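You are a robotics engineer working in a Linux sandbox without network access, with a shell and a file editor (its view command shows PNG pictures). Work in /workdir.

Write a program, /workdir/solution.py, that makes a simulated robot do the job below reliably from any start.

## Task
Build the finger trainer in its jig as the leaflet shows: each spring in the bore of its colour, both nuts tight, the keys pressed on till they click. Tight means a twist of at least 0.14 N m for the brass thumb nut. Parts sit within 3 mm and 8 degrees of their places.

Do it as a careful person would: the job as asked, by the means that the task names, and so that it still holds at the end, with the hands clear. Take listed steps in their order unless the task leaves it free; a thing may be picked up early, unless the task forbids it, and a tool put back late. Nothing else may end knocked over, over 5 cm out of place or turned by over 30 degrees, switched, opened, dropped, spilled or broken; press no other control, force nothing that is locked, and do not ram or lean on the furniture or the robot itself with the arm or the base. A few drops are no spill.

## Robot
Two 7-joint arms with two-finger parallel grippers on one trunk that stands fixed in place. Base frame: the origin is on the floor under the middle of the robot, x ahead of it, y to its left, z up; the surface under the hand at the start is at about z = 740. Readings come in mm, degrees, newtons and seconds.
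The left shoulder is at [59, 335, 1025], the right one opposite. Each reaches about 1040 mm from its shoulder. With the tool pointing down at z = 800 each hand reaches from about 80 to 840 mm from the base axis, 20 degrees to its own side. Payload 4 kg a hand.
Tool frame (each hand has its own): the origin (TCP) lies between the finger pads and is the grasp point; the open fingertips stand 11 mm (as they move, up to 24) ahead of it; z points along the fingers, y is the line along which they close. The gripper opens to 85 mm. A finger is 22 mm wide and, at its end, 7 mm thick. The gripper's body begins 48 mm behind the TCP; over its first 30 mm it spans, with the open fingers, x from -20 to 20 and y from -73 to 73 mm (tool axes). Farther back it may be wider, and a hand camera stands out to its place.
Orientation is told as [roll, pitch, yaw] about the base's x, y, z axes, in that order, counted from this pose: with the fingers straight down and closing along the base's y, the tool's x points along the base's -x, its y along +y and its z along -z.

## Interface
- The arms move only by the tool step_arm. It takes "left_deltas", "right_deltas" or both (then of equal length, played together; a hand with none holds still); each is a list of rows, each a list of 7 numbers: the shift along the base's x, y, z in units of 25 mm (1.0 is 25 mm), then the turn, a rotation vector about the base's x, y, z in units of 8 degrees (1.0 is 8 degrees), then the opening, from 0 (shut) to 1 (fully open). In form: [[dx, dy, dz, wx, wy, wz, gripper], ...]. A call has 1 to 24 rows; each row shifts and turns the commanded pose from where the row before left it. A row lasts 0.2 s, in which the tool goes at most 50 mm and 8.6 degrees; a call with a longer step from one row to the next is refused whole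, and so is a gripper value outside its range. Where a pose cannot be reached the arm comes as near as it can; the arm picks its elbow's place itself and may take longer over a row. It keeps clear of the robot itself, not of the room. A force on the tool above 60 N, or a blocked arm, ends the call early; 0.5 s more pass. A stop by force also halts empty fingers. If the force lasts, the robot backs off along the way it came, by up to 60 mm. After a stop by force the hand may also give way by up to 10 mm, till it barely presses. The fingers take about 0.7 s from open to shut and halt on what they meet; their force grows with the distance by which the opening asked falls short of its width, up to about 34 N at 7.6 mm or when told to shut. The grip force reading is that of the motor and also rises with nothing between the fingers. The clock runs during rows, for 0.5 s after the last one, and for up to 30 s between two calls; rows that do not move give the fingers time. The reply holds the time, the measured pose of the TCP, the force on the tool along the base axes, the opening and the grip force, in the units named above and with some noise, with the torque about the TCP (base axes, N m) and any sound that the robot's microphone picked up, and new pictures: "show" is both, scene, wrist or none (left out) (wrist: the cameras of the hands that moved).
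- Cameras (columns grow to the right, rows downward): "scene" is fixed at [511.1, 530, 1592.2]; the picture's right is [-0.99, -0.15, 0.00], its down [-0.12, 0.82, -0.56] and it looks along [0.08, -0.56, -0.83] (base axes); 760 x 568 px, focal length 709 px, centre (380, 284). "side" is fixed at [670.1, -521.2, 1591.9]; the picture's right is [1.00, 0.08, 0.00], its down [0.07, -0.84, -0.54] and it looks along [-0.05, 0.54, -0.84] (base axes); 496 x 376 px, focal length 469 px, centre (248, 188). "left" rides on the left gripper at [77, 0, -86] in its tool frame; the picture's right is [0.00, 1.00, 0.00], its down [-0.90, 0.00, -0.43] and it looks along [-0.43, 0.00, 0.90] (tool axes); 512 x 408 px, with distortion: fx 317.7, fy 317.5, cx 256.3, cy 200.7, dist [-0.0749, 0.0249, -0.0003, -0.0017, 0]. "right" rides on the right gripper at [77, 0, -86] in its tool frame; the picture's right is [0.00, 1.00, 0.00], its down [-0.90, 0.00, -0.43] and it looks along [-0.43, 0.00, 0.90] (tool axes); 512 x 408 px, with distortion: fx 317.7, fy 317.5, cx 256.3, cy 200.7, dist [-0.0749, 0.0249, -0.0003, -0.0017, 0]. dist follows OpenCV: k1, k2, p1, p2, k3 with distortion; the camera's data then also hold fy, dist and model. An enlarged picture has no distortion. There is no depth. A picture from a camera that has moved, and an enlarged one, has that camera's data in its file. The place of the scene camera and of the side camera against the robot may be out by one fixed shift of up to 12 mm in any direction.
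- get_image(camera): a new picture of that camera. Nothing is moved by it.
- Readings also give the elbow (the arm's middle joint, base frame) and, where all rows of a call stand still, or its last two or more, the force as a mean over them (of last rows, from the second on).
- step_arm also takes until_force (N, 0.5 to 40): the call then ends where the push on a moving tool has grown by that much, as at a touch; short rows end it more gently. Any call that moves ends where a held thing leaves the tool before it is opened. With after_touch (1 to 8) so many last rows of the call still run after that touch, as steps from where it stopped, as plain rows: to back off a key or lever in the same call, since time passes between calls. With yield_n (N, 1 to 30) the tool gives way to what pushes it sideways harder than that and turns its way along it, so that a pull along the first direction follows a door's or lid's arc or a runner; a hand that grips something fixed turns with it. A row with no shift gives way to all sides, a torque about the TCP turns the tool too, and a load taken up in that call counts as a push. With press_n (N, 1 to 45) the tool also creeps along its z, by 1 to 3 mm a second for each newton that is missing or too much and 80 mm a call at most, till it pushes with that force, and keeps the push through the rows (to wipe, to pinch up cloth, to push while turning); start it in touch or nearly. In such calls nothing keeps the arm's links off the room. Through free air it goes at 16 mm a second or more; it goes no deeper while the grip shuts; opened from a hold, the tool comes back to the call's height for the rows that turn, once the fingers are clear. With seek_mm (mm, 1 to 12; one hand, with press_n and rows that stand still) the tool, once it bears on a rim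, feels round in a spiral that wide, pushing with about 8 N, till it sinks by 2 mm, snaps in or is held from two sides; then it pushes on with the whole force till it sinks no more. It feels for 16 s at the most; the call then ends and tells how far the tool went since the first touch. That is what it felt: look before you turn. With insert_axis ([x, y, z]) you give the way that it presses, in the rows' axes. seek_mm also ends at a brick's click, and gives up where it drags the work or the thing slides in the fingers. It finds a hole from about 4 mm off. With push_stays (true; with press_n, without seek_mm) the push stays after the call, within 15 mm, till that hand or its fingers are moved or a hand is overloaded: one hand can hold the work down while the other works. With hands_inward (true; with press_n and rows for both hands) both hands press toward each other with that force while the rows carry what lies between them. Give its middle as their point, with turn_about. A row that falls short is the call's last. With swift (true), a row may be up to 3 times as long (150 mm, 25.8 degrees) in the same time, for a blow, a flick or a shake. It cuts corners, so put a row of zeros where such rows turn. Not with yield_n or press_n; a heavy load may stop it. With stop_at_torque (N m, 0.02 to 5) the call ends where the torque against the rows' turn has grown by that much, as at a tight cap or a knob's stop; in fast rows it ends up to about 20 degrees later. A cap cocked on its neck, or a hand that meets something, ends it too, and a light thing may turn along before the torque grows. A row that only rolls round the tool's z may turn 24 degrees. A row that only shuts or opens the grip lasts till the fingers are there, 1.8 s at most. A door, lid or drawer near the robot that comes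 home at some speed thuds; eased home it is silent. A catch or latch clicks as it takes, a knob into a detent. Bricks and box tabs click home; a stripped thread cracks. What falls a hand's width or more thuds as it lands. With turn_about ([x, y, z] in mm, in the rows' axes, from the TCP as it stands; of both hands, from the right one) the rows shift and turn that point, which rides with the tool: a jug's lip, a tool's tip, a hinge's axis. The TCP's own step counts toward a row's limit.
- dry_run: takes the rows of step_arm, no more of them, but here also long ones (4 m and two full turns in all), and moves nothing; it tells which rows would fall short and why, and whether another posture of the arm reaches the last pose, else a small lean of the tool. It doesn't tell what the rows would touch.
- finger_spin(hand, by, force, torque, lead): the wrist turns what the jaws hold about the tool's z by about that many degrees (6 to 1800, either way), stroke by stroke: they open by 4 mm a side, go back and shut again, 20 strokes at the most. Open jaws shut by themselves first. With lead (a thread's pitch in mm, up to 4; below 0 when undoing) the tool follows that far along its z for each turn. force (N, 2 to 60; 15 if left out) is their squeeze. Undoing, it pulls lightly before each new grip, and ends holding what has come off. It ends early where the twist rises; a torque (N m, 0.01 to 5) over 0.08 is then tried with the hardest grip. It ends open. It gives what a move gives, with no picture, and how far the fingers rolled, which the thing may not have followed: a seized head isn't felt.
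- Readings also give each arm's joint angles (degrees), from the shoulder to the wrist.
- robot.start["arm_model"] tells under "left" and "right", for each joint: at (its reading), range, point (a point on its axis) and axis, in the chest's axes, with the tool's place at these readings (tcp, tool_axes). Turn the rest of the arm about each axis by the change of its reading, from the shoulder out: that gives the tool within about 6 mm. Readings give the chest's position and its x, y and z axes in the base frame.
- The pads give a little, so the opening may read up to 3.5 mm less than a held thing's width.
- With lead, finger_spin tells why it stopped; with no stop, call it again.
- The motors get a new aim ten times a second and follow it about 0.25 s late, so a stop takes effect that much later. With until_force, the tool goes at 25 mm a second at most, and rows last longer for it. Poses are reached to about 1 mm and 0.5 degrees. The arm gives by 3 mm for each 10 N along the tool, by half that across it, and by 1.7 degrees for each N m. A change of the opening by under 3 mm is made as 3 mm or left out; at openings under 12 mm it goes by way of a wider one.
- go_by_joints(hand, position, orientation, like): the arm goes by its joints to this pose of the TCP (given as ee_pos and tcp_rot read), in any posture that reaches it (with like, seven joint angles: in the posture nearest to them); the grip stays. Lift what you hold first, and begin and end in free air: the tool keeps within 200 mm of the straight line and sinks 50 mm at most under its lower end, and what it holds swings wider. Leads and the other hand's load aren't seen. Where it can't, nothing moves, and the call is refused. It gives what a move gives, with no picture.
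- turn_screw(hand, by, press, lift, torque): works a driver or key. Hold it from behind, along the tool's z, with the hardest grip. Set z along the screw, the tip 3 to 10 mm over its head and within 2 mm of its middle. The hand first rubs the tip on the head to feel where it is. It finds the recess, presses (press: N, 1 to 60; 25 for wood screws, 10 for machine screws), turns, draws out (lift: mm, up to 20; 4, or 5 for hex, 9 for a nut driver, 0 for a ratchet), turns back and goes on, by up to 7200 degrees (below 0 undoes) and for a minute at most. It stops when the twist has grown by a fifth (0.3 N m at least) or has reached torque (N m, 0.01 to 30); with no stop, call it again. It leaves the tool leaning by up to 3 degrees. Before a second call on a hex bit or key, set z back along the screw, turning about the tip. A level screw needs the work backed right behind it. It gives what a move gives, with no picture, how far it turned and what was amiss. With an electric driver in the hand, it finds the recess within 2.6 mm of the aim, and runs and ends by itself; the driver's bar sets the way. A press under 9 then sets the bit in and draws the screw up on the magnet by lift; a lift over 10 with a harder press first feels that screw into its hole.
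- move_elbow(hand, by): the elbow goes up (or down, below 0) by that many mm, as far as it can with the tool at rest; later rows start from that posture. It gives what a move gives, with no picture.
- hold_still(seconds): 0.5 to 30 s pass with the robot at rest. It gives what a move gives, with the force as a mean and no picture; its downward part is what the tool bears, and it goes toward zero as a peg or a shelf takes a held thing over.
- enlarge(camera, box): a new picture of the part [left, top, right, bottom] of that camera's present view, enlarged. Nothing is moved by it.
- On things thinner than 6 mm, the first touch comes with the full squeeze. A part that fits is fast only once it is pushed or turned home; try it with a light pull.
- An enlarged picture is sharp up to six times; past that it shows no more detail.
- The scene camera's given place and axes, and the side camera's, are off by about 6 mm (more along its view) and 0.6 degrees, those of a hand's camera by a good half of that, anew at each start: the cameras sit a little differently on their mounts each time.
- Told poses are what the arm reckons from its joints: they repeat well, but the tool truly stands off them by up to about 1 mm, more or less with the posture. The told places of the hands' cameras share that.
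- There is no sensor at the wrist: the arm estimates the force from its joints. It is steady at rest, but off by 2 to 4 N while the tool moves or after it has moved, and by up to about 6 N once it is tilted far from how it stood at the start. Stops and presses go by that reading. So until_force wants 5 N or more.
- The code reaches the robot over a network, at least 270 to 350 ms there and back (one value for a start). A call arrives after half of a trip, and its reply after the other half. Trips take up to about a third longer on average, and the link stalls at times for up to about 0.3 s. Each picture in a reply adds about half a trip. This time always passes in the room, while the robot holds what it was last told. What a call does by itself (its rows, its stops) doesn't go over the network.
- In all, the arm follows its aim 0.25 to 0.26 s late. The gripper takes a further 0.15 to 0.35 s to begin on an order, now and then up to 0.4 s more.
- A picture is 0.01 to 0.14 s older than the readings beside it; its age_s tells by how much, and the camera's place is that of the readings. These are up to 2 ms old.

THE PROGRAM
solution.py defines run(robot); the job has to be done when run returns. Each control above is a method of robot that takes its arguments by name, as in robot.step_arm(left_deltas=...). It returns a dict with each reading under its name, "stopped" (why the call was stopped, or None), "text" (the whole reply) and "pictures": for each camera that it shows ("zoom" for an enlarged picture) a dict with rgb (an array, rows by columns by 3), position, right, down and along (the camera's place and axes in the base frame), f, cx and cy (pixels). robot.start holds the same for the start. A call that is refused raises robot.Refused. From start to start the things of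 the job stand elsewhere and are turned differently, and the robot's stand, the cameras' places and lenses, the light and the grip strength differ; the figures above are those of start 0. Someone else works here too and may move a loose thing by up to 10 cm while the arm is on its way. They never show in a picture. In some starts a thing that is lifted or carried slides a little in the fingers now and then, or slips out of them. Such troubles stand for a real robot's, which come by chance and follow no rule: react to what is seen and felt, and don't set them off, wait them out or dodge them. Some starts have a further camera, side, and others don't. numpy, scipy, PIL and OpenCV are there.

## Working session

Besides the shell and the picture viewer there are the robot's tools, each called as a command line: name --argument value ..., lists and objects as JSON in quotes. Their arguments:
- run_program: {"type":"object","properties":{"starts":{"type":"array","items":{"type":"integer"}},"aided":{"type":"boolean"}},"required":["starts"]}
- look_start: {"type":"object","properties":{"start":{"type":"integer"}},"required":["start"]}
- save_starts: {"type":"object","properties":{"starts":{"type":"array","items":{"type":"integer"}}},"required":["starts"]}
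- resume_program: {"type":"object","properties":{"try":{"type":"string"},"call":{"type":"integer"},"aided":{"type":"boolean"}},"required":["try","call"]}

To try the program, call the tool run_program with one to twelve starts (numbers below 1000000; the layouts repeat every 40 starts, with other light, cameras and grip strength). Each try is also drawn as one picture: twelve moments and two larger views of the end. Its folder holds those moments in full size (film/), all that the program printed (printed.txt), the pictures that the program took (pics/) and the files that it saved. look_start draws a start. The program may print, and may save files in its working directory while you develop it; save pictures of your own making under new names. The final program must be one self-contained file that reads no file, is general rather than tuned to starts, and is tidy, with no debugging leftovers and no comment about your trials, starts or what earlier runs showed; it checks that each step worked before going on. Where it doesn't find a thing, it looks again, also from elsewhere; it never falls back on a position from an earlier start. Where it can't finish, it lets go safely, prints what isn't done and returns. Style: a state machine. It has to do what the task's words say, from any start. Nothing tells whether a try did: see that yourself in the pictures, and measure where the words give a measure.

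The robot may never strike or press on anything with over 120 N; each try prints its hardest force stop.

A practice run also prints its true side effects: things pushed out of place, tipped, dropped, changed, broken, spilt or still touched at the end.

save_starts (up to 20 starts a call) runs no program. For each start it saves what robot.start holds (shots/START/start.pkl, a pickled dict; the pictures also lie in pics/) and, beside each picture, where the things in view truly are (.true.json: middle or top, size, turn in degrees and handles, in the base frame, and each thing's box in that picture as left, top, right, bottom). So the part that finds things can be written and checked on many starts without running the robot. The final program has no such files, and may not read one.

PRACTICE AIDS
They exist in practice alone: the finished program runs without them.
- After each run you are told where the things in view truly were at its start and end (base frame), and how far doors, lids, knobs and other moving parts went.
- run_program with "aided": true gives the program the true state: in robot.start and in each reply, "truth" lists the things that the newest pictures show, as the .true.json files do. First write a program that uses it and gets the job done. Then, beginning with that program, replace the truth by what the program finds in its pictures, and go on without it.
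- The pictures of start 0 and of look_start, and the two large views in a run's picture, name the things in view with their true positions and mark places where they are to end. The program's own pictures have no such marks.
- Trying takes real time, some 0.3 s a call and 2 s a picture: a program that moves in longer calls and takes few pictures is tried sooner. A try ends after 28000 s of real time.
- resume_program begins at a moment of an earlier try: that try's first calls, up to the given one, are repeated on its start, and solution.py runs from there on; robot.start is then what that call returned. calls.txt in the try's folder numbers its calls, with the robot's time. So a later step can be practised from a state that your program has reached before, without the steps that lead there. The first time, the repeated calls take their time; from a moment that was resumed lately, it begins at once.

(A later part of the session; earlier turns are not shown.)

```bash
cd /workdir; cat src/d_shapes.py
```

```text
# ----------------------------------------------------------------------------
# The parts' shapes.  Each has its origin in the middle of its foot and z up;
# the x of the long ones points to the round end.  The jig's origin is on the
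# floor of its pocket.  An outline gives the edges that show from a place.
# ----------------------------------------------------------------------------

JIG_FLOOR, JIG_DEPTH = 10.0, 14.0
JIG_BASE, JIG_BLOCK = (115.0, 40.0, 0.0), (90.0, 22.0, JIG_DEPTH)
FRAME_HEIGHT, POST_TOP, STUD_TOP, STUD_X = 34.0, 53.0, 70.0, 66.0
BORES = {"yellow": -33.0, "red": -11.0, "green": 11.0, "blue": 33.0}
PLATE_THICKNESS, PLATE_RADIUS = 6.0, 11.88
TRAY_HEIGHT = 16.0
TRAINER = (78.0, 12.0, 88.0)


def rim(eye, radius, z, count, far=False, half_span=75.0, x=0.0):
    """The stretch of a level circle that faces the eye, or lies away from it."""
    return arc((x, 0, z), radius, count, heading(eye - x * X) + 180 * far, half_span)


def flanks(eye, radius, low, high, count, x=0.0):
    """The two lines at which an upright cylinder ends as seen from the eye."""
    distance = norm((eye - x * X)[:2])
    if distance < 1.5 * radius:
        return []
    spots = [x * X + turn(Z, heading(eye - x * X) + side * np.degrees(np.arccos(radius / distance))) @ X * radius
             for side in (1, -1)]
    return [line(spot + low * Z, spot + high * Z, count) for spot in spots]


def jig_outline(eye):
    z = JIG_DEPTH
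    edges = [line((-78.65, -10, z), (-78.65, 10, z), 8), arc((STUD_X, 0, z), 12.65, 12, 0, 85)]
    for side in (1, -1):
        edges += [line((-84, side * 22, z), (84, side * 22, z), 20),
                  line((side * 90, -16, z), (side * 90, 16, z), 10),
                  line((-75, side * 12.65, z), (64, side * 12.65, z), 20)]
    return edges


def label_outline(x):
    """The coloured strips on either side of a bore."""
    z, edges = FRAME_HEIGHT + 0.2, []
    for side in (1, -1):
        edges.append(line((x - 6, side * 8.5, z), (x + 6, side * 8.5, z), 4))
        edges += [line((x + end, side * 9, z), (x + end, side * 12, z), 1) for end in (7, -7)]
    return edges


def bore_outline(eye, x=0.0):
    return [arc((x, 0, FRAME_HEIGHT), 6.92, 16), *label_outline(x)]


def post_outline(eye, x):
    return [*flanks(eye, 2.45, POST_TOP + 8, STUD_TOP - 2, 4, x), rim(eye, 8.0, POST_TOP - 1.5, 8, far=True, x=x)]


def frame_top_outline(eye, bore=bore_outline):
    z, far = FRAME_HEIGHT, -12 * np.sign(eye[1])
    edges = [line((-78, -11, z), (-78, 11, z), 6)]
    for x in BORES.values():
        edges += bore(eye, x)
    for side in (1, -1):
        edges += [line((side * 42, far, z), (side * 58, far, z), 5), *post_outline(eye, side * STUD_X)]
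    return edges


def side_label_outline(eye):
    """The coloured patches on the frame's side, where that side shows."""
    near, z, edges = 12.2 * np.sign(eye[1]), FRAME_HEIGHT, []
    for x in BORES.values():
        edges += [line((x - 6, near, z - 12), (x + 6, near, z - 12), 4)]
        edges += [line((x + end, near, z - 11), (x + end, near, z - 1), 3) for end in (7, -7)]
    return edges if abs(eye[1]) > 45 else []


def frame_outline(eye):
    near = 12.2 * np.sign(eye[1])
    foot = [line((-70, near, 0), (60, near, 0), 20)] if abs(eye[1]) > 30 else []
    return frame_top_outline(eye) + side_label_outline(eye) + foot


def filled_frame_outline(eye):
    """The frame with springs and plungers in it, which hide the bores and the far strips."""
    sides = (1, -1) if abs(eye[1]) < 25 else (np.sign(eye[1]),)
    edges = side_label_outline(eye)
    for x in BORES.values():
        edges += [line((x + end, side * 9, FRAME_HEIGHT), (x + end, side * 12, FRAME_HEIGHT), 2)
                  for side in sides for end in (7, -7)]
        edges.append(rim(eye, 4.0, 76.5, 6, far=True, half_span=90, x=x))
    for x in (STUD_X, -STUD_X):
        edges += [arc((x, 0, STUD_TOP - 0.5), 2.2, 10), *flanks(eye, 2.45, POST_TOP + 3, STUD_TOP - 2, 4, x)]
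    return edges


def built_outline(eye):
    """The frame with the plate on it, from one side."""
    near, top = PLATE_RADIUS * np.sign(eye[1]), POST_TOP + PLATE_THICKNESS
    return [*side_label_outline(eye), line((-62, near, POST_TOP), (62, near, POST_TOP), 30),
            *(line((side * 46, -near, top), (side * 55, -near, top), 5) for side in (1, -1))]


def plate_edge_outline(eye):
    z, edges = PLATE_THICKNESS, []
    for side in (1, -1):
        edges += [line((-62, side * PLATE_RADIUS, z), (62, side * PLATE_RADIUS, z), 24),
                  arc((side * STUD_X, 0, z), PLATE_RADIUS, 12, 90 - side * 90, 70)]
    return edges


def plate_outline(eye):
    holes = [arc((x, 0, PLATE_THICKNESS), 4.78, 14) for x in BORES.values()]
    holes += [arc((side * STUD_X, 0, PLATE_THICKNESS), 3.15, 10) for side in (1, -1)]
    return holes + plate_edge_outline(eye)


def stud_outline(eye):
    """A stud as it stands out of the plate; the origin is that of the frame, under the stud."""
    plate_top = POST_TOP + PLATE_THICKNESS
    return [rim(eye, 2.45, STUD_TOP - 0.8, 10, far=True, half_span=90),
            *flanks(eye, 2.45, plate_top + 2, STUD_TOP - 1, 5), rim(eye, 3.15, plate_top, 8)]


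def spring_top_outline(eye):
    return [rim(eye, 6.35, 39.2, 16, far=True, half_span=100), arc((0, 0, 39.2), 4.85, 16)]


def spring_outline(eye):
    return [*spring_top_outline(eye), rim(eye, 6.35, 0.8, 14), *flanks(eye, 6.2, 3, 37, 8)]


def plunger_top_outline(eye):
    return [arc((0, 0, 42), 2.5, 12), arc((0, 0, 40.5), 4.0, 16), *flanks(eye, 4.0, 26, 39, 4)]


def plunger_outline(eye):
    return [*plunger_top_outline(eye), rim(eye, 7.45, 13.2, 18, half_span=95)]


def nut_top_outline(eye):
    return [arc((0, 0, 24), 9.0, 24), arc((0, 0, 24), 2.8, 14)]


def nut_outline(eye):
    return [*nut_top_outline(eye), rim(eye, 7.0, 0.3, 8, half_span=50)]


def key_outline(eye):
    near = 0.4 if norm(eye[:2]) > 9.5 else 13.0     # from straight above, the top hides the foot
    return [rim(eye, 9.5, 13.0, 18, far=True, half_span=85), rim(eye, 9.5, near, 18, half_span=80),
            *flanks(eye, 9.5, 1, 12, 4)]


@dataclass(frozen=True, eq=False)
class Body:
    """A part's shape as it is known whichever way it lies."""
    outline: Callable
    skin: dict          # for each colour, points with the way they face (zero: every way)
    rests: dict         # the tilts at which it may rest on the table, each with its middle's height
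    hinge: np.ndarray   # the one of its axes that stays level as it tips over
    coiled: bool = False    # its ends are alike, and its broken edges tell less than how it fills its colour


def facing(points, way=(0, 0, 0)):
    return np.stack([points, np.tile(way, (len(points), 1))], 1)


def spots(xs, ys, z):
    return np.array(list(product(xs, ys, np.atleast_1d(z))), float)


def ring(radius, z, count=12):
    return arc((0, 0, z), radius, count)[:, 0]


def turned_body(colour, rests, profile, coiled=False):
    """A round part, from its radii and heights from foot to top."""
    radii, heights = np.array(profile, float).T
    barrels = [(r, z, z2) for (r, z), (r2, z2) in zip(profile, profile[1:]) if r == r2]

    def outline(eye):
        edges = [arc((0, 0, z), r, int(2.5 * r) + 8) for r, z in profile]
        for r, low, high in barrels:
            edges += flanks(eye, r, low + 0.5, high - 0.5, int((high - low) / 2) + 1)
        edges = np.concatenate(edges)
        rays = edges[:, :1] + unit(eye - edges[:, :1]) * np.arange(0.5, 45, 0.5)[:, None]
        inside = np.hypot(rays[..., 0], rays[..., 1]) < np.interp(rays[..., 2], heights, radii, 0, 0) - 0.1
        return [edges[~inside.any(1)]]

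    skin = np.concatenate([ring(r - 0.3, z, 8) for r, low, high in barrels for z in (low, high)])
    return Body(outline, {colour: facing(skin)}, rests, Y, coiled)


def tipped_frame_outline(eye):
    near, way = 12.1 * np.sign(eye[1]), unit(eye - FRAME_HEIGHT * Z)
    edges = []
    for x in (STUD_X, -STUD_X):
        edges += flanks(eye, 8.0, FRAME_HEIGHT + 6, POST_TOP - 2, 4, x) + flanks(eye, 2.45, POST_TOP + 5, STUD_TOP, 4, x)
    if way[2] > 0.2:
        edges += [edge for x in BORES.values() for edge in bore_outline(eye, x)]
    if abs(way[1]) > 0.2:
        edges += [*side_label_outline(eye), line((-76, near, 0), (64, near, 0), 20), line((-78, near, 1), (-78, near, 33), 6)]
    if abs(way[1]) > 0.2 and way[2] < 0.2:
        edges.append(line((-52, near, FRAME_HEIGHT), (52, near, FRAME_HEIGHT), 16))
    return edges


def label_skin(x):
    xs = (x - 6, x + 6)
    return np.concatenate([facing(spots(xs, (-11.5, 11.5), FRAME_HEIGHT), Z),
                           *(facing(spots(xs, (side * 12.2,), (23, 33)), side * Y) for side in (1, -1))])


FRAME_BODY = Body(tipped_frame_outline, {colour: label_skin(x) for colour, x in BORES.items()},
                  {0: 35, 90: 12, -90: 12}, X)
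PLATE_SKIN = np.r_[spots(np.linspace(-66, 66, 9), (-11.5, 11.5), 6), spots((-77, 77), (0,), 6)]
PLATE_BODY = Body(plate_outline, {"white": facing(PLATE_SKIN)}, {0: 3}, Y)
SPRING_BODIES = {colour: turned_body(colour, {0: 20, 90: 6.4}, ((4.85, 0), (6.35, 0), (6.35, 40), (4.85, 40)), True)
                 for colour in BORES}
PLUNGER_BODY = turned_body("white", {0: 21, 97: 6.6}, ((3, 0), (4.5, 1.5), (4.5, 12), (7.45, 13.2), (7.45, 14.8),
                                                       (4, 16), (4, 40.5), (2.5, 42)))
NUT_BODY = turned_body("brass", {0: 12, 90: 9, 180: 12}, ((2.8, 0), (7, 0), (7, 12), (9, 12), (9, 24), (2.8, 24)))
KEY_BODY = turned_body("teal", {0: 7, 90: 9.5, 180: 7},
                       ((4.25, 0), (9, 0), (9.5, 0.5), (9.5, 8), (9.5, 13), (8.5, 14)))
```

```bash
cd /workdir; cat src/e_parts.py
```

```text
# ----------------------------------------------------------------------------
# The kinds of part, and the leaflet's steps
# ----------------------------------------------------------------------------

@dataclass(frozen=True, eq=False)
class Kind:
    """How a thing is known in a picture."""
    name: str
    colour: str
    size: tuple                 # half length, half width, height
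    areas: tuple                # least and most mm² of its colour
    outline: Callable
    marks: dict                 # points on it that show a colour
    raised: float = 0.0         # how far its tray or its rest holds it over the table
    body: Body | None = None

    @property
    def long(self):
        return self.size[0] > self.size[1]

    @property
    def middle(self):
        return Z * self.size[2] / 2

    def box(self, where):
        return corners(where, *self.size)

    def resting(self, place, yaw, tilt):
        """The pose in which it rests at that tilt, with its middle over a place on the table."""
        axes = turn(Z, yaw) @ turn(self.body.hinge, tilt)
        return pose(place + Z * self.body.rests[tilt], axes) @ pose(-self.middle)

    def screen(self, where):
        """The box that the part fills, with a little margin, as it hides things from a camera."""
        far = np.add(self.size, 1.0)
        return where, (-far[0], -far[1], -1.0), far


@dataclass(frozen=True, eq=False)
class Pinch:
    """One way of setting the fingers on a part."""
    angles: tuple       # the tool's attitude against the part
    x: float            # where along the part
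    cost: float


@dataclass(frozen=True, eq=False)
class Clasp:
    """One way of setting the fingers on a part that has fallen."""
    across: np.ndarray      # the part's axis along which they close
    width: float            # as the jaws read it
    bearing: np.ndarray     # twelve points midway between where the pads may bear
    cost: float = 0.0
    floor: float = -np.inf  # under this height the part is wider, so the pads stay over it


@dataclass(frozen=True, eq=False)
class Grip:
    """How a part is held."""
    waist: float        # the height that comes between the pads
    lowest: float       # the height of the pads' lowest corner
    width: float        # as the jaws read it
    squeeze: float      # the opening asked for
    opening: float      # on the way to it
    alike: tuple        # turns about its upright that leave it the same
    pinches: tuple
    clasps: tuple
    play: tuple = (1, 0.5, 1, 0.5, 3, 0)    # how far it may shift and turn in the fingers, in its own axes


@dataclass(frozen=True, eq=False)
class Seat:
    """Where a part goes; heights are those of its foot over the frame's foot."""
    entry: float            # where it first meets what it goes on
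    height: float           # where it comes to rest when it is put on
    base: Callable          # the outline of what it goes on
    base_height: float      # of that outline's origin
    base_size: tuple
    standoffs: tuple        # from where both may show: away from the camera, toward the robot
    fitted: Callable        # its own outline once it is on


@dataclass(frozen=True, eq=False)
class Step:
    text: str
    kind: Kind
    grip: Grip
    seat: Seat
    x: float = 0.0
    tighten: bool = False


JIG = Kind("jig", "orange", JIG_BLOCK, (2000, 8000), jig_outline,
           {"orange": np.r_[spots((-84, 84), (0,), JIG_DEPTH), spots((75.5, 77), (-11, 11), JIG_DEPTH)]}, JIG_FLOOR)
FRAME = Kind("frame", "red", (78, 12, STUD_TOP), (15, 800), frame_outline,
             {colour: spots((x - 4, x, x + 4), (-10.3, 10.3), FRAME_HEIGHT) for colour, x in BORES.items()},
             0.0, FRAME_BODY)
SPRINGS = {colour: Kind(f"{colour} spring", colour, (6.5, 6.5, 40), (25, 800), spring_outline,
                        {colour: ring(5.6, 39.5)}, TRAY_HEIGHT, SPRING_BODIES[colour])
           for colour in BORES}
PLUNGER = Kind("plunger", "white", (7.5, 7.5, 42), (25, 600), plunger_outline,
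               {"white": np.r_[ring(1.5, 42), ring(6, 16)]}, TRAY_HEIGHT - 12, PLUNGER_BODY)
PLATE = Kind("plate", "white", (78, 12, PLATE_THICKNESS), (1200, 5000), plate_outline,
             {"white": spots((-48, -22, 0, 22, 48), (-8, 8), PLATE_THICKNESS)}, 12.0, PLATE_BODY)
NUT = Kind("nut", "brass", (9, 9, 24), (100, 750), nut_outline, {"brass": ring(6, 24)}, 0.0, NUT_BODY)
KEY = Kind("key", "teal", (9.5, 9.5, 14), (150, 700), key_outline, {"teal": ring(5, 14)}, 0.0, KEY_BODY)

ROUND = tuple(range(0, 360, 15))
LEANING = tuple(Pinch((0, pitch, 0), 0, abs(pitch - WORK_PITCH) / 4) for pitch in (-18, -24, -12, -30, -6, 0, -38))
BY_POST = tuple(Pinch((side + yaw, pitch, 0), -STUD_X, abs(yaw) / 5 - pitch / 4)
                for yaw, pitch, side in product((0, 15, -15), (-22, -30, -38), (90, -90)))
BY_EDGES = tuple(Pinch((0, pitch, side * roll), x, roll / 2 - pitch / 5 + abs(x) / 6) for roll, pitch, side, x
                 in product((0, 5, 9, 12, 15, 18, 21), (-18, -28), (1, -1), (0, 25, -25)))
STRETCH = np.linspace(-5.5, 5.5, 12)
FRAME_CLASPS = (*(Clasp(X, 16.0, spots((x,), (0,), 46 + STRETCH), 0, 36.5) for x in (STUD_X, -STUD_X)),
                Clasp(Z, FRAME_HEIGHT, ring(7, FRAME_HEIGHT / 2)))
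SPRING_CLASPS = (*(Clasp(Y, 12.7, spots((0,), (0,), z + STRETCH)) for z in (28, 12)), Clasp(Z, 39.7, ring(5.5, 20), 6))
PLUNGER_CLASPS = (Clasp(Y, 7.6, spots((0,), (0,), 32 + STRETCH), 0, 18.5),
                  Clasp(Y, 14.7, ring(2.5, 0) @ turn(X, 90) + 14 * Z, 5), Clasp(Z, 41.7, ring(2.5, 21), 6))
PLATE_CLASPS = tuple(Clasp(Y, 24.5, spots(x + STRETCH, (0,), 4), abs(x) / 8) for x in (0, 25, -25, 45, -45, 62, -62))
NUT_CLASPS = (Clasp(Y, 18.2, spots((0,), (0,), 18 + STRETCH)), Clasp(Z, 24.2, ring(5, 12), 3))
KEY_CLASPS = (Clasp(Y, 18.8, spots((0,), (0,), 7 + STRETCH)), Clasp(Z, 14.0, ring(6, 7), 3))
FRAME_GRIP = Grip(46, 35.6, 16.0, 0, 30, (0,), BY_POST, FRAME_CLASPS, (0.5, 1, 1, 3, 3, 3))
SPRING_GRIP = Grip(33, 26.8, 12.7, 9, 28, ROUND, LEANING, SPRING_CLASPS)
PLUNGER_GRIP = Grip(34, 25.5, 7.6, 0, 24, ROUND, LEANING, PLUNGER_CLASPS)
PLATE_GRIP = Grip(3, -4.0, 24.5, 0, 37, (0, 180), BY_EDGES, PLATE_CLASPS, (1, 0.5, 1, 0, 3, 1.5))
NUT_GRIP = Grip(17, 8.5, 18.2, 0, 32, ROUND, LEANING, NUT_CLASPS)
KEY_GRIP = Grip(7, 1.6, 18.8, 0, 32, ROUND, LEANING, KEY_CLASPS)

SPRING_HEIGHT, PLUNGER_HEIGHT, NUT_HEIGHT, KEY_HEIGHT = 8.0, 36.0, POST_TOP + PLATE_THICKNESS, 70.5
CLOSE_BY = ((8, 0), (18, 0), (12, 12), (12, -12))
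FRAME_SEAT = Seat(JIG_DEPTH, 0, jig_outline, 0, JIG_BLOCK, ((40, 0), (60, 0), (50, 15)), frame_top_outline)
SPRING_SEAT = Seat(FRAME_HEIGHT, SPRING_HEIGHT, bore_outline, 0, (9, 12, FRAME_HEIGHT), CLOSE_BY, spring_top_outline)
PLUNGER_SEAT = Seat(48, PLUNGER_HEIGHT, spring_top_outline, SPRING_HEIGHT, (7, 7, 40), CLOSE_BY, plunger_outline)
PLATE_SEAT = Seat(78, POST_TOP, filled_frame_outline, 0, (78, 12, STUD_TOP),
                  ((50, 50), (50, -25), (50, -40), (50, 75), (50, -60)), plate_edge_outline)
NUT_SEAT = Seat(STUD_TOP, 64.3, stud_outline, 0, (6, 6, STUD_TOP), CLOSE_BY, nut_top_outline)
KEY_SEAT = Seat(78, 75.5, plunger_top_outline, PLUNGER_HEIGHT, (6, 6, 42), CLOSE_BY, key_outline)

STEPS = (
    Step("put the frame in the jig", FRAME, FRAME_GRIP, FRAME_SEAT),
    *(Step(f"put in the {colour} spring", SPRINGS[colour], SPRING_GRIP, SPRING_SEAT, BORES[colour])
      for colour in reversed(BORES)),
    *(Step(f"put a plunger on the {colour} spring", PLUNGER, PLUNGER_GRIP, PLUNGER_SEAT, BORES[colour])
      for colour in reversed(BORES)),
    Step("put on the guide plate", PLATE, PLATE_GRIP, PLATE_SEAT),
    Step("put on the nut at the square end", NUT, NUT_GRIP, NUT_SEAT, -STUD_X),
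    Step("put on the nut at the round end", NUT, NUT_GRIP, NUT_SEAT, STUD_X),
    Step("tighten the nut at the square end", NUT, NUT_GRIP, NUT_SEAT, -STUD_X, tighten=True),
    Step("tighten the nut at the round end", NUT, NUT_GRIP, NUT_SEAT, STUD_X, tighten=True),
    *(Step(f"press on the key over the {colour} spring", KEY, KEY_GRIP, KEY_SEAT, x) for colour, x in BORES.items()),
)


# ----------------------------------------------------------------------------
# Finding things
# ----------------------------------------------------------------------------

TOLD_TABLE_HEIGHT = 740.0
WITHIN_REACH = (330.0, -560.0), (1000.0, 560.0)


@dataclass(eq=False)
class Lead:
    """A patch of colour that may be a part."""
    kind: Kind
    where: np.ndarray
    likely: bool


def grown(mask, pixels):
    kernel = cv2.getStructuringElement(cv2.MORPH_ELLIPSE, (2 * pixels + 1,) * 2)
    return cv2.dilate(mask.astype(np.uint8), kernel) > 0


def patches(mask, thinnest):
    """The mask's patches, with small gaps closed and thin lines left out."""
    solid = grown(~grown(~grown(mask, 2), 2 + thinnest), thinnest)
    count, labels, stats, _ = cv2.connectedComponentsWithStats(solid.astype(np.uint8))
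    return [labels == label for label in range(1, count) if 15 < stats[label, cv2.CC_STAT_AREA] < 30000]


def broad(mask, pixels):
    """The parts of a mask into which a disc of that radius fits, with a little margin."""
    cores = cv2.distanceTransform(mask.astype(np.uint8), cv2.DIST_L2, 5) > pixels
    return cv2.distanceTransform((~cores).astype(np.uint8), cv2.DIST_L2, 5) < pixels + 3


def frame_by_labels(view, red_label):
    """The pose at which the frame's row of labels fits round a red patch, or None."""
    around = pose_grid(red_label @ pose(-BORES["red"] * X), red_label, (0, 14, 2), (1, 14, 2), (5, 180, 5))
    shown = []
    for colour, points in FRAME.marks.items():
        tint = cv2.GaussianBlur(grown(view.mask(colour), 1).astype(np.float32), (0, 0), 1.5, borderType=0)
        shown.append(view.sample(tint, view.project(apply_each(around, points))).mean(1))
    merit = np.sort(shown, 0)[:-1].mean(0)
    return around[merit.argmax()] if merit.max() > 0.2 else None


def marks_shown(view, kind, where):
    return float(np.mean([view.share(colour, apply(where, points)) for colour, points in kind.marks.items()]))


def locate(view, outline, guess, reach, turn_reach=0.0, rise=0.3):
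    """Finds an upright thing within reach of a guess; gives its pose and how well it fits."""
    step = max(0.4, reach / 12)
    ranges = [(0, reach, step), (1, reach, step)] + [(5, turn_reach, 0.75 * step)] * (turn_reach > 0)
    found = best_match(view, outline, guess, pose_grid(guess, guess, *ranges), 0.85 * step)
    return fit_outline([(view, outline)], found, [2, 2, rise, 0, 0, min(turn_reach, 2)])


def identify(view, kind, guesses, reach):
    """The pose of the part near one of the guesses; None if its shape or its colours aren't there."""
    best, best_merit = None, 0.0
    for guess in guesses:
        where, quality = locate(view, kind.outline, guess, reach, kind.long * reach / 2, 3.0 if kind is JIG else 0.3)
        if kind.long:
            slid = best_match(view, kind.outline, where, pose_grid(where, where, (0, 30, 0.5)), 0.5)
            where, quality = fit_outline([(view, kind.outline)], slid, [2, 2, 3.0 if kind is JIG else 0.3, 0, 0, 2])
        shown = marks_shown(view, kind, where)
        if quality > 0.6 and shown > 0.3 and quality + shown > best_merit:
            best, best_merit = where, quality + shown
    return best


def colour_miss(views, body):
    """A measure, for many poses at once, of about how many mm a body's skin lies off its colours."""
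    distances = {}
    for view, colour in product(views, body.skin):
        gap = max(1, int(view.focal[0] / 300))
        distances[view, colour] = cv2.distanceTransform(
            grown(~grown(view.mask(colour), gap), gap).astype(np.uint8), cv2.DIST_L2, 3)

    def miss(poses, fill=0.2 * body.coiled):
        total, count, spread = 30.0, 1.0, 0.0
        for (view, colour), distance in distances.items():
            points = apply_each(poses, body.skin[colour][:, 0])
            ways = np.einsum("cij,nj->cni", poses[:, :3, :3], body.skin[colour][:, 1])
            shown = (ways * unit(view.eye - points)).sum(-1) >= 0.2 * (ways * ways).sum(-1)
            pixels, scale = view.project(points), view.scale_at(points.mean((0, 1)))
            off = view.sample(distance, pixels) / scale
            total, count = total + (shown * 8 * np.log1p(off / 8)).sum(1), count + shown.sum(1)
            spread += np.sqrt(pixels.var(1).sum(1)) * np.linalg.norm(points.mean(1) - view.eye, axis=1) / view.focal[0]
        return total / count - fill * (spread / len(distances) - 15)

    return miss


def refit(views, kind, guess, spread):
    """Fits the outline of a part that may lie anyhow; the spread is in the base's axes."""
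    reaches = (4.0, 3.0) * kind.long + (2.0, 1.5, 1.0, 0.7, 0.5, 0.4)
    return fit_outline([(view, kind.body.outline) for view in views], guess, spread,
                       pose(apply(guess, kind.middle)), reaches)


def other_end_up(kind, where):
    return where @ pose(Z * kind.size[2], turn(X, 180))


def spun_level(kind, where):
    """The same pose, with a round part turned about its own axis till its y is level."""
    if kind.long:
        return where
    if kind.body.coiled and tilt_of(where) > 90:
        where = other_end_up(kind, where)
    return pose(place_of(where), turn(Z, heading(where[:3, 2])) @ turn(Y, tilt_of(where)))


def rough_poses(kind, lead, miss):
    """A few unlike poses near a lead at which the part's skin fills its colours."""
    middle = np.concatenate(list(kind.body.skin.values()))[:, 0].mean(0)
    if kind.long:
        turns = [lead[:3, :3] @ turn(X, roll) for roll in ((0, 60, -60, 100, -100) if kind is FRAME else (0, 30, -30))]
    else:
        turns = [np.eye(3), turn(X, 180)] + [turn(Z, yaw) @ turn(X, tilt) for yaw in range(0, 360, 30)
                                             for tilt in (50, 90, 130)]
    poses = np.array([pose(place_of(lead) + Z * height, axes) @ pose(-middle) for axes in turns for height in (5, 45)])
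    sizes = np.r_[1, 1, 1, 3, [np.degrees(1 / max(kind.size))] * 2]
    for step in np.repeat([6, 4, 2.5, 1.5, 0.8], 5):
        moves = [pose(middle) @ small_pose(step * sizes * way) @ pose(-middle)
                 for way in np.r_[[STILL], np.eye(6), -np.eye(6)]]
        tries = poses[:, None] @ np.array(moves)
        costs = miss(tries.reshape(-1, 4, 4)).reshape(len(poses), -1)
        poses = tries[np.arange(len(poses)), costs.argmin(1)]
    unlike = []
    for where in poses[np.argsort(costs.min(1))]:
        if all(angle_between(where[:3, 2], other[:3, 2]) > 20 or norm(apply(where, middle) - apply(other, middle)) > 5
               for other in unlike):
            unlike.append(where)
    return [spun_level(kind, where) for where in unlike[:8]]


def fits_near(views, kind, rough, table_height):
    """Two fits from a rough pose, with their qualities: a free one, and a likelier one that rests on the level."""
    where, quality = refit(views, kind, rough, [2, 2, 2, 6, 6, 6])
    where = spun_level(kind, where)
    yaw = heading(where[:3, :3] @ kind.body.hinge) - heading(kind.body.hinge)
    tilt = min(kind.body.rests,
               key=lambda tilt: angle_between(turn(Z, yaw) @ turn(kind.body.hinge, tilt) @ Z, where[:3, 2]))
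    ground, rise = apply(where, kind.middle) - Z * kind.body.rests[tilt], 2.0
    if ground[2] < table_height + 3:
        ground[2], rise = table_height, 0.3
    at_rest, quality_at_rest = refit(views, kind, kind.resting(ground, yaw, tilt), [2, 2, rise, 0, 0, 6])
    return [(where, quality), (at_rest, quality_at_rest + 0.08)]


def by_its_bore(views, kind, where):
    """A standing key's ends look alike but for the dark bore in its foot; this tells which is up."""
    if kind is not KEY or abs(where[2, 2]) < 0.9:
        return where
    upright = where if where[2, 2] > 0 else other_end_up(kind, where)
    middle, round_it = (sum(view.sample(view.smooth, view.project(apply(upright, ring(radius, kind.size[2])))).mean()
                            for view in views) for radius in (2.5, 6.5))
    return other_end_up(kind, upright) if middle < 0.8 * round_it else upright


def any_pose(views, kind, lead, table_height):
    """Poses near a lead that fit views of a part from several sides, the best first."""
    miss, fits = colour_miss(views, kind.body), []
    starts = rough_poses(kind, lead, miss)
    if not kind.long:
        starts.append(best_match(views[0], kind.outline, lead, pose_grid(lead, lead, (0, 14, 0.7), (1, 14, 0.7)), 0.6))
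    for _ in range(3):
        for start in starts:
            fits += [(quality - miss(where[None])[0] / 5, quality - miss(where[None], 0)[0] / 5, where)
                     for where, quality in fits_near(views, kind, start, table_height)]
        fits.sort(key=lambda fit: -fit[0])
        if fits[0][1] > 0.75:
            break
        starts = [fits[0][2] @ pose((X if kind.long else Z) * slide) for slide in (-2.5, 0, 2.5)]
    return [by_its_bore(views, kind, where) for _, merit, where in fits if merit > (0.25 if kind.body.coiled else 0.4)]


def rise_seen(view, outline, guess):
    """How far over a pose a thing stands, by a view from the side; None if it doesn't show."""
    found = best_match(view, outline, guess, pose_grid(guess, guess, (0, 1.6, 0.4), (2, 8, 0.4)))
    where, quality = fit_outline([(view, outline)], found, [1, 0.1, 3, 0, 0, 0])
    return where[2, 3] - guess[2, 3] if quality > 0.5 else None


def hold_seen(view, step, waist, hold):
    """How a part sits in the fingers, in which it may have slid; None if it doesn't show."""
    outline, guess = step.kind.outline, view.tool @ hold
    pivot = guess @ pose(waist)
    where, quality = fit_outline([(view, outline)], guess, step.grip.play, pivot, (2.5, 1.8, 1.2, 0.8, 0.5, 0.4))
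    if quality < 0.7 or norm(apply(where, waist) - place_of(pivot)) > 1.2:
        slides = pose_grid(guess, pose(place_of(pivot), view.tool[:3, :3]), (0, 7, 0.7), (2, 9, 1.5), (4, 21, 1.5))
        slid, fit = fit_outline([(view, outline)], best_match(view, outline, guess, slides, 0.5),
                                np.multiply(step.grip.play, 2), pivot, (1.8, 1.2, 0.8, 0.5, 0.4))
        if fit > quality - 0.03:
            where, quality = slid, fit
    return inverse(view.tool) @ where if quality > 0.5 else None


class Table:
    """What has been seen on the table."""

    def __init__(self):
        self.height = TOLD_TABLE_HEIGHT
        self.jig = self.work = None
        self.leads, self.false_leads = [], []
        self.built = []         # the parts that are on, each as its kind and its pose
        self.upset = set()      # the kinds of which a part may have fallen

    def set_jig(self, where):
        self.jig = self.work = where
        self.height = where[2, 3] - JIG_FLOOR
        self.leads = []

    def solids(self):
        """Boxes round the jig and what has been built in it."""
        boxes = [(self.jig, *JIG_BASE), (self.jig, *JIG_BLOCK)]
        for kind, where in self.built:
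            if kind is FRAME:
                boxes += [(where, *kind.size[:2], FRAME_HEIGHT),
                          *((where @ pose(x * X), 8, 8, STUD_TOP) for x in (STUD_X, -STUD_X))]
            else:
                boxes.append((where, *kind.size))
        return boxes

    def is_built(self, kind, where):
        return any(part is kind and norm(apply(where, kind.middle) - apply(other, kind.middle)) < 8
                   for part, other in self.built)

    def ground(self, view, kind):
        """Two masks: where a loose part of this kind is not looked for, and on what it is likely to be."""
        ground = view.mask("wood") | view.mask("mat")
        if self.jig is None:
            return np.zeros_like(ground), ground
        trainer = view.covered_by(corners(self.jig, *TRAINER), 1.5)
        jig = view.covered_by(corners(self.jig, *JIG_BASE, -JIG_FLOOR), 3)
        if kind not in self.upset:
            return trainer, ground & ~jig
        ground |= jig | trainer
        alike = broad(~ground, 24 * view.focal[0] / (view.eye[2] - self.height)) & (kind.colour == "white")
        for part, where in self.built:
            if part is kind or (kind is NUT and part.colour == "white"):
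                alike |= view.covered_by(part.box(where), 1.5)
        return alike, ground

    def note(self, view, wanted):
        """Replaces the leads in a whole picture by those that it shows now."""
        clear = np.zeros(view.rgb.shape[:2], bool)
        clear[:view.free_rows] = True
        inner = (~grown(~np.pad(clear, 1), 12))[1:-1, 1:-1].astype(np.float32)
        self.leads = [lead for lead in self.leads
                      if view.sample(inner, view.project(place_of(lead.where)[None]))[0] < 0.5]
        wood = view.mask("wood")
        for kind in wanted:
            left_out, ground = self.ground(view, kind)
            for patch in patches(view.mask(kind.colour) & clear & ~left_out, 1 + (kind.colour == "white")):
                around = grown(patch, 9) & ~grown(patch, 4) & clear & ~left_out
                where = self.guess_pose(view, kind, patch, wood[around].sum() > 0.4 * around.sum())
                if where is not None and not any(near(lead, kind, where, 12) for lead in self.false_leads):
                    likely = kind in (JIG, FRAME) or ground[around].sum() > 0.6 * around.sum()
                    self.leads = [lead for lead in self.leads if not near(lead, kind, where, 12 + kind.size[0] / 2)]
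                    self.leads.append(Lead(kind, where, likely))

    def guess_pose(self, view, kind, patch, in_tray):
        """Where a part stands that shows as this patch; None if its size is not the part's."""
        foot = self.height + kind.raised * (kind.long or in_tray)
        points = view.point_at(np.argwhere(patch)[:, ::-1], foot + kind.size[2] / 2)
        area = len(points) / view.scale_at(points.mean(0)) ** 2
        spreads, directions = np.linalg.eigh(np.cov(points[:, :2].T))
        width, length = np.sqrt(12 * np.abs(spreads))
        where = pose([*points.mean(0)[:2], foot], turn(Z, heading(directions[:, 1]) * kind.long))
        most = 1.8 if kind in self.upset else 1.0       # a fallen part may touch one of its colour
        if (where[:2, 3] < WITHIN_REACH[0]).any() or (where[:2, 3] > WITHIN_REACH[1]).any():
            return None
        if not kind.areas[0] < area < most * kind.areas[1] or length > most * (2.6 * kind.size[0] + kind.size[2]):
            return None
        if kind is FRAME:
            return frame_by_labels(view, where)
        return None if kind.long and not 1.2 / most < width / kind.size[1] < 3.4 * most else where

    def guesses(self, view, lead):
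        """The poses that a lead leaves open."""
        if lead.kind is JIG:
            return [lead.where, lead.where @ pose(axes=turn(Z, 180))]
        if lead.kind is PLATE:
            off_its_rest = view.point_at(view.project(place_of(lead.where)), self.height)
            return [lead.where, pose(off_its_rest, lead.where[:3, :3])]
        return [lead.where]

    def nearest_lead(self, kind, place, unlikely_too):
        leads = [lead for lead in self.leads if lead.kind is kind and (lead.likely or unlikely_too)]
        return min(leads, key=lambda lead: norm(place_of(lead.where) - place), default=None)

    def doubt(self, kind):
        """From now on a part of this kind may lie anyhow, also where none was found before."""
        self.false_leads.clear()
        if kind is not JIG:
            self.upset.add(kind)

    def rule_out(self, lead):
        self.false_leads.append(lead)
        self.leads = [other for other in self.leads if not near(other, lead.kind, lead.where, 1)]

    def clear(self, kind, where):
        """Forgets the leads at the place from which a part has been taken."""
        self.leads = [lead for lead in self.leads if not near(lead, kind, where @ pose(kind.middle), 10 + kind.size[0])]


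def near(lead, kind, where, distance):
    return lead.kind is kind and norm((place_of(lead.where) - place_of(where))[:2]) < distance
```

```bash
cd /workdir; cat src/f_planning.py
```

```text
# ----------------------------------------------------------------------------
# Choosing a grip
# ----------------------------------------------------------------------------

HOVER, STANDOFF_HEIGHT = 32.0, 50.0
SET_DOWN_COST, ARM_CHANGE_COST, QUARTER_TURN_COST = 18.0, 6.0, 20.0
FAILED_GRIP_COSTS = (0.0, 25.0, np.inf)
WIDEST_GAP = 4.0
RESCUE_PITCHES = (-60, -55, -48, -38, -28, -18, -8, 0, 8)
PAD_RIM = spots((-PAD_HALF_WIDTH, 0, PAD_HALF_WIDTH), (0,), np.linspace(-PAD_LENGTH, 0, 25))
PAD_SHIFTS = np.array(list(product(np.arange(-10, 11, 2.5), (0,), np.arange(-3, 15, 1.0))))


@dataclass(eq=False)
class Plan:
    arm: Arm
    grip: Grip
    part: np.ndarray            # where the part is
    waist: np.ndarray           # its point between the pads
    hold: np.ndarray            # the part in the tool's axes
    flip: float | None = None   # its turn against the frame; None if it has to be set down and taken anew
    rest: float | None = None   # for a fallen part, the tilt at which it is to be set down
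    gap: float = 0.0            # how far over the table it is then let go, if the fingers reach lower than it

    @property
    def grasp(self):
        return self.part @ inverse(self.hold)


def pinching(point, axes, lowest, width):
    """The tool's pose with a point between its pads, and their lowest corner at a height."""
    depth = (point[2] - lowest - PAD_HALF_WIDTH * abs(axes[2, 0])) / -axes[2, 2]
    return pose(point + axes[:, 2] * (depth - fingertip_reach(width)), axes)


def strain(arm, *tools):
    """A cost that grows as the arm nears the end of its reach."""
    if not all(arm.reaches(tool) for tool in tools):
        return np.inf
    return max(max(arm.stretch(tool) for tool in tools) - 710, 0) / 3


def lowest_with_shifts(tool, points):
    """The height of the lowest of the points on a tool, for each of the pads' shifts."""
    return apply(tool, points)[:, 2].min() + PAD_SHIFTS @ tool[2, :3]


class Planner:
    """Chooses grips and free places, from whole pictures of a part and what is round it."""

    def __init__(self, table, views, step, part):
        self.table, self.step, self.part = table, step, part
        self.solids = table.solids()
        self.maps = []
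        for view in views:
            taken = ~view.mask("mat") & ~view.covered_by(step.kind.box(part), 2)
            for box in self.solids:
                taken &= ~view.covered_by(corners(*box, table.height - box[0][2, 3]), 1.5)
            wood = view.mask("wood")
            self.maps.append((view, np.stack([self.gaps(view, taken | wood), self.gaps(view, taken & ~wood)], -1)))

    def gaps(self, view, taken):
        """For each pixel, how many mm it is from the nearest thing."""
        taken[view.free_rows:] = False
        free = ~grown(~grown(~taken, 2), 2)
        scale = view.scale_at(view.point_at(view.centre, self.table.height))
        return cv2.distanceTransform(free.astype(np.uint8), cv2.DIST_L2, 3) / scale

    def room(self, points, unseen):
        """How far points are from loose things; one picture that shows the table behind a point clears it."""
        room = np.full(len(points), -1.0)
        over_trays = points[:, 2] > self.table.height + TRAY_HEIGHT + 1.5
        for view, gaps in self.maps:
            pixels = view.project(points)
            shown = ((pixels > 0) & (pixels < (CAMERA_SIZE[0], view.free_rows))).all(1)
            low, high = view.sample(gaps, pixels).T
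            room = np.maximum(room, np.where(shown, np.where(over_trays, high, low), -1))
        return np.where(room < 0, unseen, room)

    def clearance(self, points):
        return np.min([box_distance(points, *box) for box in self.solids], 0)

    def crowding(self, tool, opening):
        """A cost for a hand that comes near other things; endless if it meets the table or the trainer."""
        points = apply(tool, hand_points(opening))
        heights, clearance = points[:, 2] - self.table.height, self.clearance(points)
        if heights.min() < 0.3 or clearance.min() < 1.5:
            return np.inf
        nearness = np.clip(1 - np.minimum(self.room(points, np.inf), clearance) / 4, 0, 1)
        return float((nearness * np.clip(1 - heights / 75, 0, 1) ** 2).sum())

    def cheapest(self, options, arm_at_work, failed, wariness):
        """Of plans with their first costs, the best one, or None; failed lists grasps that came to nothing."""
        best, least = None, np.inf
        for cost, plan in sorted(options, key=lambda option: option[0]):
            if cost >= least:
                break
            arm, grasp = plan.arm, plan.grasp
            cost += (ARM_CHANGE_COST * (arm is not arm_at_work) + strain(arm, grasp, shifted(grasp, Z * HOVER))
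                     + abs(wrap(attitude_angles(grasp[:3, :3])[0] - 90 * arm.side)) / 60
                     + FAILED_GRIP_COSTS[min(sum(abs(step_between(grasp, other)).max() < 20 for other in failed), 2)])
            if cost < least:
                cost += wariness * self.crowding(grasp, plan.grip.opening)
            if cost < least:
                best, least = plan, cost
        return best

    # A part that stands upright

    def way_in(self, arm, hold, angles):
        """The cost of putting the part on as it is held, and its turn against the frame."""
        step, options = self.step, [(SET_DOWN_COST, None)]
        for flip in (0, 180) if 180 in step.grip.alike else (0,):
            entry = self.table.work @ pose([step.x, 0, step.seat.entry], turn(Z, flip)) @ inverse(hold)
            if angles[1] > -35:
                options.append((strain(arm, shifted(entry, Z * 15)), flip))
        return min(options, key=lambda option: option[0])

    def best_grip(self, arms, arm_at_work, failed):
        """The best plan for taking an upright part, or None."""
        grip, options = self.step.grip, []
        for arm, pinch in product(arms, grip.pinches):
            angles, waist = pinch.angles, np.array([pinch.x, 0, grip.waist])
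            table_needs = 1 + (grip.opening / 2 + PAD_THICKNESS) * abs(np.sin(np.radians(angles[2])))
            lowest = max(grip.lowest, self.table.height + table_needs - self.part[2, 3])
            if lowest <= grip.lowest + 6:
                hold = inverse(pinching(waist, attitude(*angles), lowest, grip.width))
                way_cost, flip = self.way_in(arm, hold, angles)
                options += [(way_cost + pinch.cost, Plan(arm, grip, self.part @ pose(axes=turn(Z, spin)), waist, hold, flip))
                            for spin in grip.alike]
        return self.cheapest(options, arm_at_work, failed, 1)

    # A part that has fallen

    def yaws_at_rest(self, arm, tilt):
        """A part is laid down with its top to the arm's side: from there the arm can stand it up."""
        if tilt % 180 == 0:
            return heading(self.table.work[:3, 0]) + np.arange(0, 360, 90 if self.step.kind.long else 45)
        return [90 * arm.side - heading(turn(self.step.kind.body.hinge, tilt) @ Z)]

    def alike_poses(self):
        """The poses that a fallen part can be said to have; a spring's ends are alike."""
        kind, poses = self.step.kind, [self.part]
        if kind.body.coiled:
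            poses.append(other_end_up(kind, self.part))
        spins = ROUND if not kind.long and abs(self.part[2, 2]) > 0.9 else (0,)
        return [where @ pose(axes=turn(Z, spin)) for where in poses for spin in spins]

    def rescues(self, arm, part, clasp, axes):
        """Plans, with their costs, for taking a fallen part with the tool in these axes."""
        kind, tip = self.step.kind, Z * fingertip_reach(clasp.width)
        waist = clasp.bearing.mean(0)
        tool = pose(apply(part, waist), axes) @ pose(-tip)
        on_part, hand = inverse(part) @ tool, hand_points(clasp.width)
        on_pads = apply(inverse(on_part), clasp.bearing) - tip - PAD_SHIFTS[:, None]
        borne = ((abs(on_pads[..., 0]) < PAD_HALF_WIDTH - 1) & (on_pads[..., 2] < -1.5)).sum(1)
        pads = apply(on_part, PAD_RIM + tip + PAD_SHIFTS[:, None])
        fouled = (pads[..., 2] < clasp.floor) & (np.linalg.norm((pads - waist)[..., :2], axis=-1) < kind.size[1] + 3)
        possible = (borne >= 4) & ~fouled.any(1) & (lowest_with_shifts(tool, hand) > self.table.height + 1)
        for tilt in kind.body.rests:
            downs = [kind.resting(np.zeros(3), yaw, tilt) @ on_part for yaw in self.yaws_at_rest(arm, tilt)]
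            if not any(arm.can_lean(down) for down in downs):
                continue
            cost = (QUARTER_TURN_COST * abs(tilt) / 90 + clasp.cost
                    + sum(abs(attitude_angles(end[:3, :3])[1] + 10) for end in (tool, downs[0])) / 15)
            gaps = np.maximum(1 - lowest_with_shifts(downs[0], hand), 0)
            for slack, slack_cost in ((14, 0), (5, 4)):
                grip = replace(self.step.grip, width=clasp.width, opening=clasp.width + slack,
                               squeeze=self.step.grip.squeeze and clasp.width - 3.7)
                for k in np.flatnonzero(possible & (gaps <= WIDEST_GAP * (kind.size[2] < 30))):
                    yield (cost + slack_cost + 12 - borne[k] + gaps[k] + norm(PAD_SHIFTS[k] - 8 * Z) / 8,
                           Plan(arm, grip, part, waist, inverse(on_part @ pose(PAD_SHIFTS[k])), None, tilt, gaps[k]))

    def best_rescue(self, arms, arm_at_work, failed):
        """The best plan for standing a fallen part up, or else for laying it where that can be done; or None."""
        options = []
        for arm, part, clasp, way, pitch in product(arms, self.alike_poses(), self.step.grip.clasps, (1, -1),
                                                    RESCUE_PITCHES):
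            line = way * part[:3, :3] @ clasp.across
            tool = pose(apply(part, clasp.bearing.mean(0)),
                        attitude(heading(line) - 90, pitch, 90 - angle_between(line, Z)))
            if arm.reaches(tool @ pose(-Z * 25)):
                options += self.rescues(arm, part, clasp, tool[:3, :3])
        return self.cheapest(options, arm_at_work, failed, 4)

    def free_place(self, plan):
        """Where the part can be set down as it is held, in easy reach; None if nowhere."""
        arm, kind, tilt = plan.arm, self.step.kind, plan.rest or 0
        axis = spots(np.linspace(-1, 1, 9) * kind.size[0], (0,), (0, kind.size[2] / 2, kind.size[2]))
        best, least = None, np.inf
        for x, y, yaw in product(range(460, 680, 30), range(-330, 331, 30), self.yaws_at_rest(arm, tilt)):
            where = kind.resting(np.array([x, y, self.table.height + plan.gap]), yaw, tilt)
            footprint = apply(where, axis) * [1, 1, 0] + Z * self.table.height
            room = np.minimum(self.room(footprint, 0), self.clearance(footprint)).min()
            if room < 20 or footprint[:, 0].min() < 400:
                continue
            tools = [where @ inverse(plan.hold)]
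            if tilt != 0:
                tools += [pinching(apply(where, clasp.bearing.mean(0)), attitude(90 * arm.side, STEEP_PITCHES[0] + 1),
                                   self.table.height + 2, clasp.width) for clasp in self.step.grip.clasps[:1 + kind.long]]
            askew = kind.long and round(yaw - heading(self.table.work[:3, 0])) not in self.step.grip.alike
            cost = max(50 - room, 0) + 10 * askew + strain(arm, *tools) + norm(step_between(arm.aim, tools[0])) / 40
            if cost < least:
                cost += 4 * sum(self.crowding(tool, plan.grip.opening) for tool in tools)
            if cost < least:
                best, least = where, cost
        return best
```

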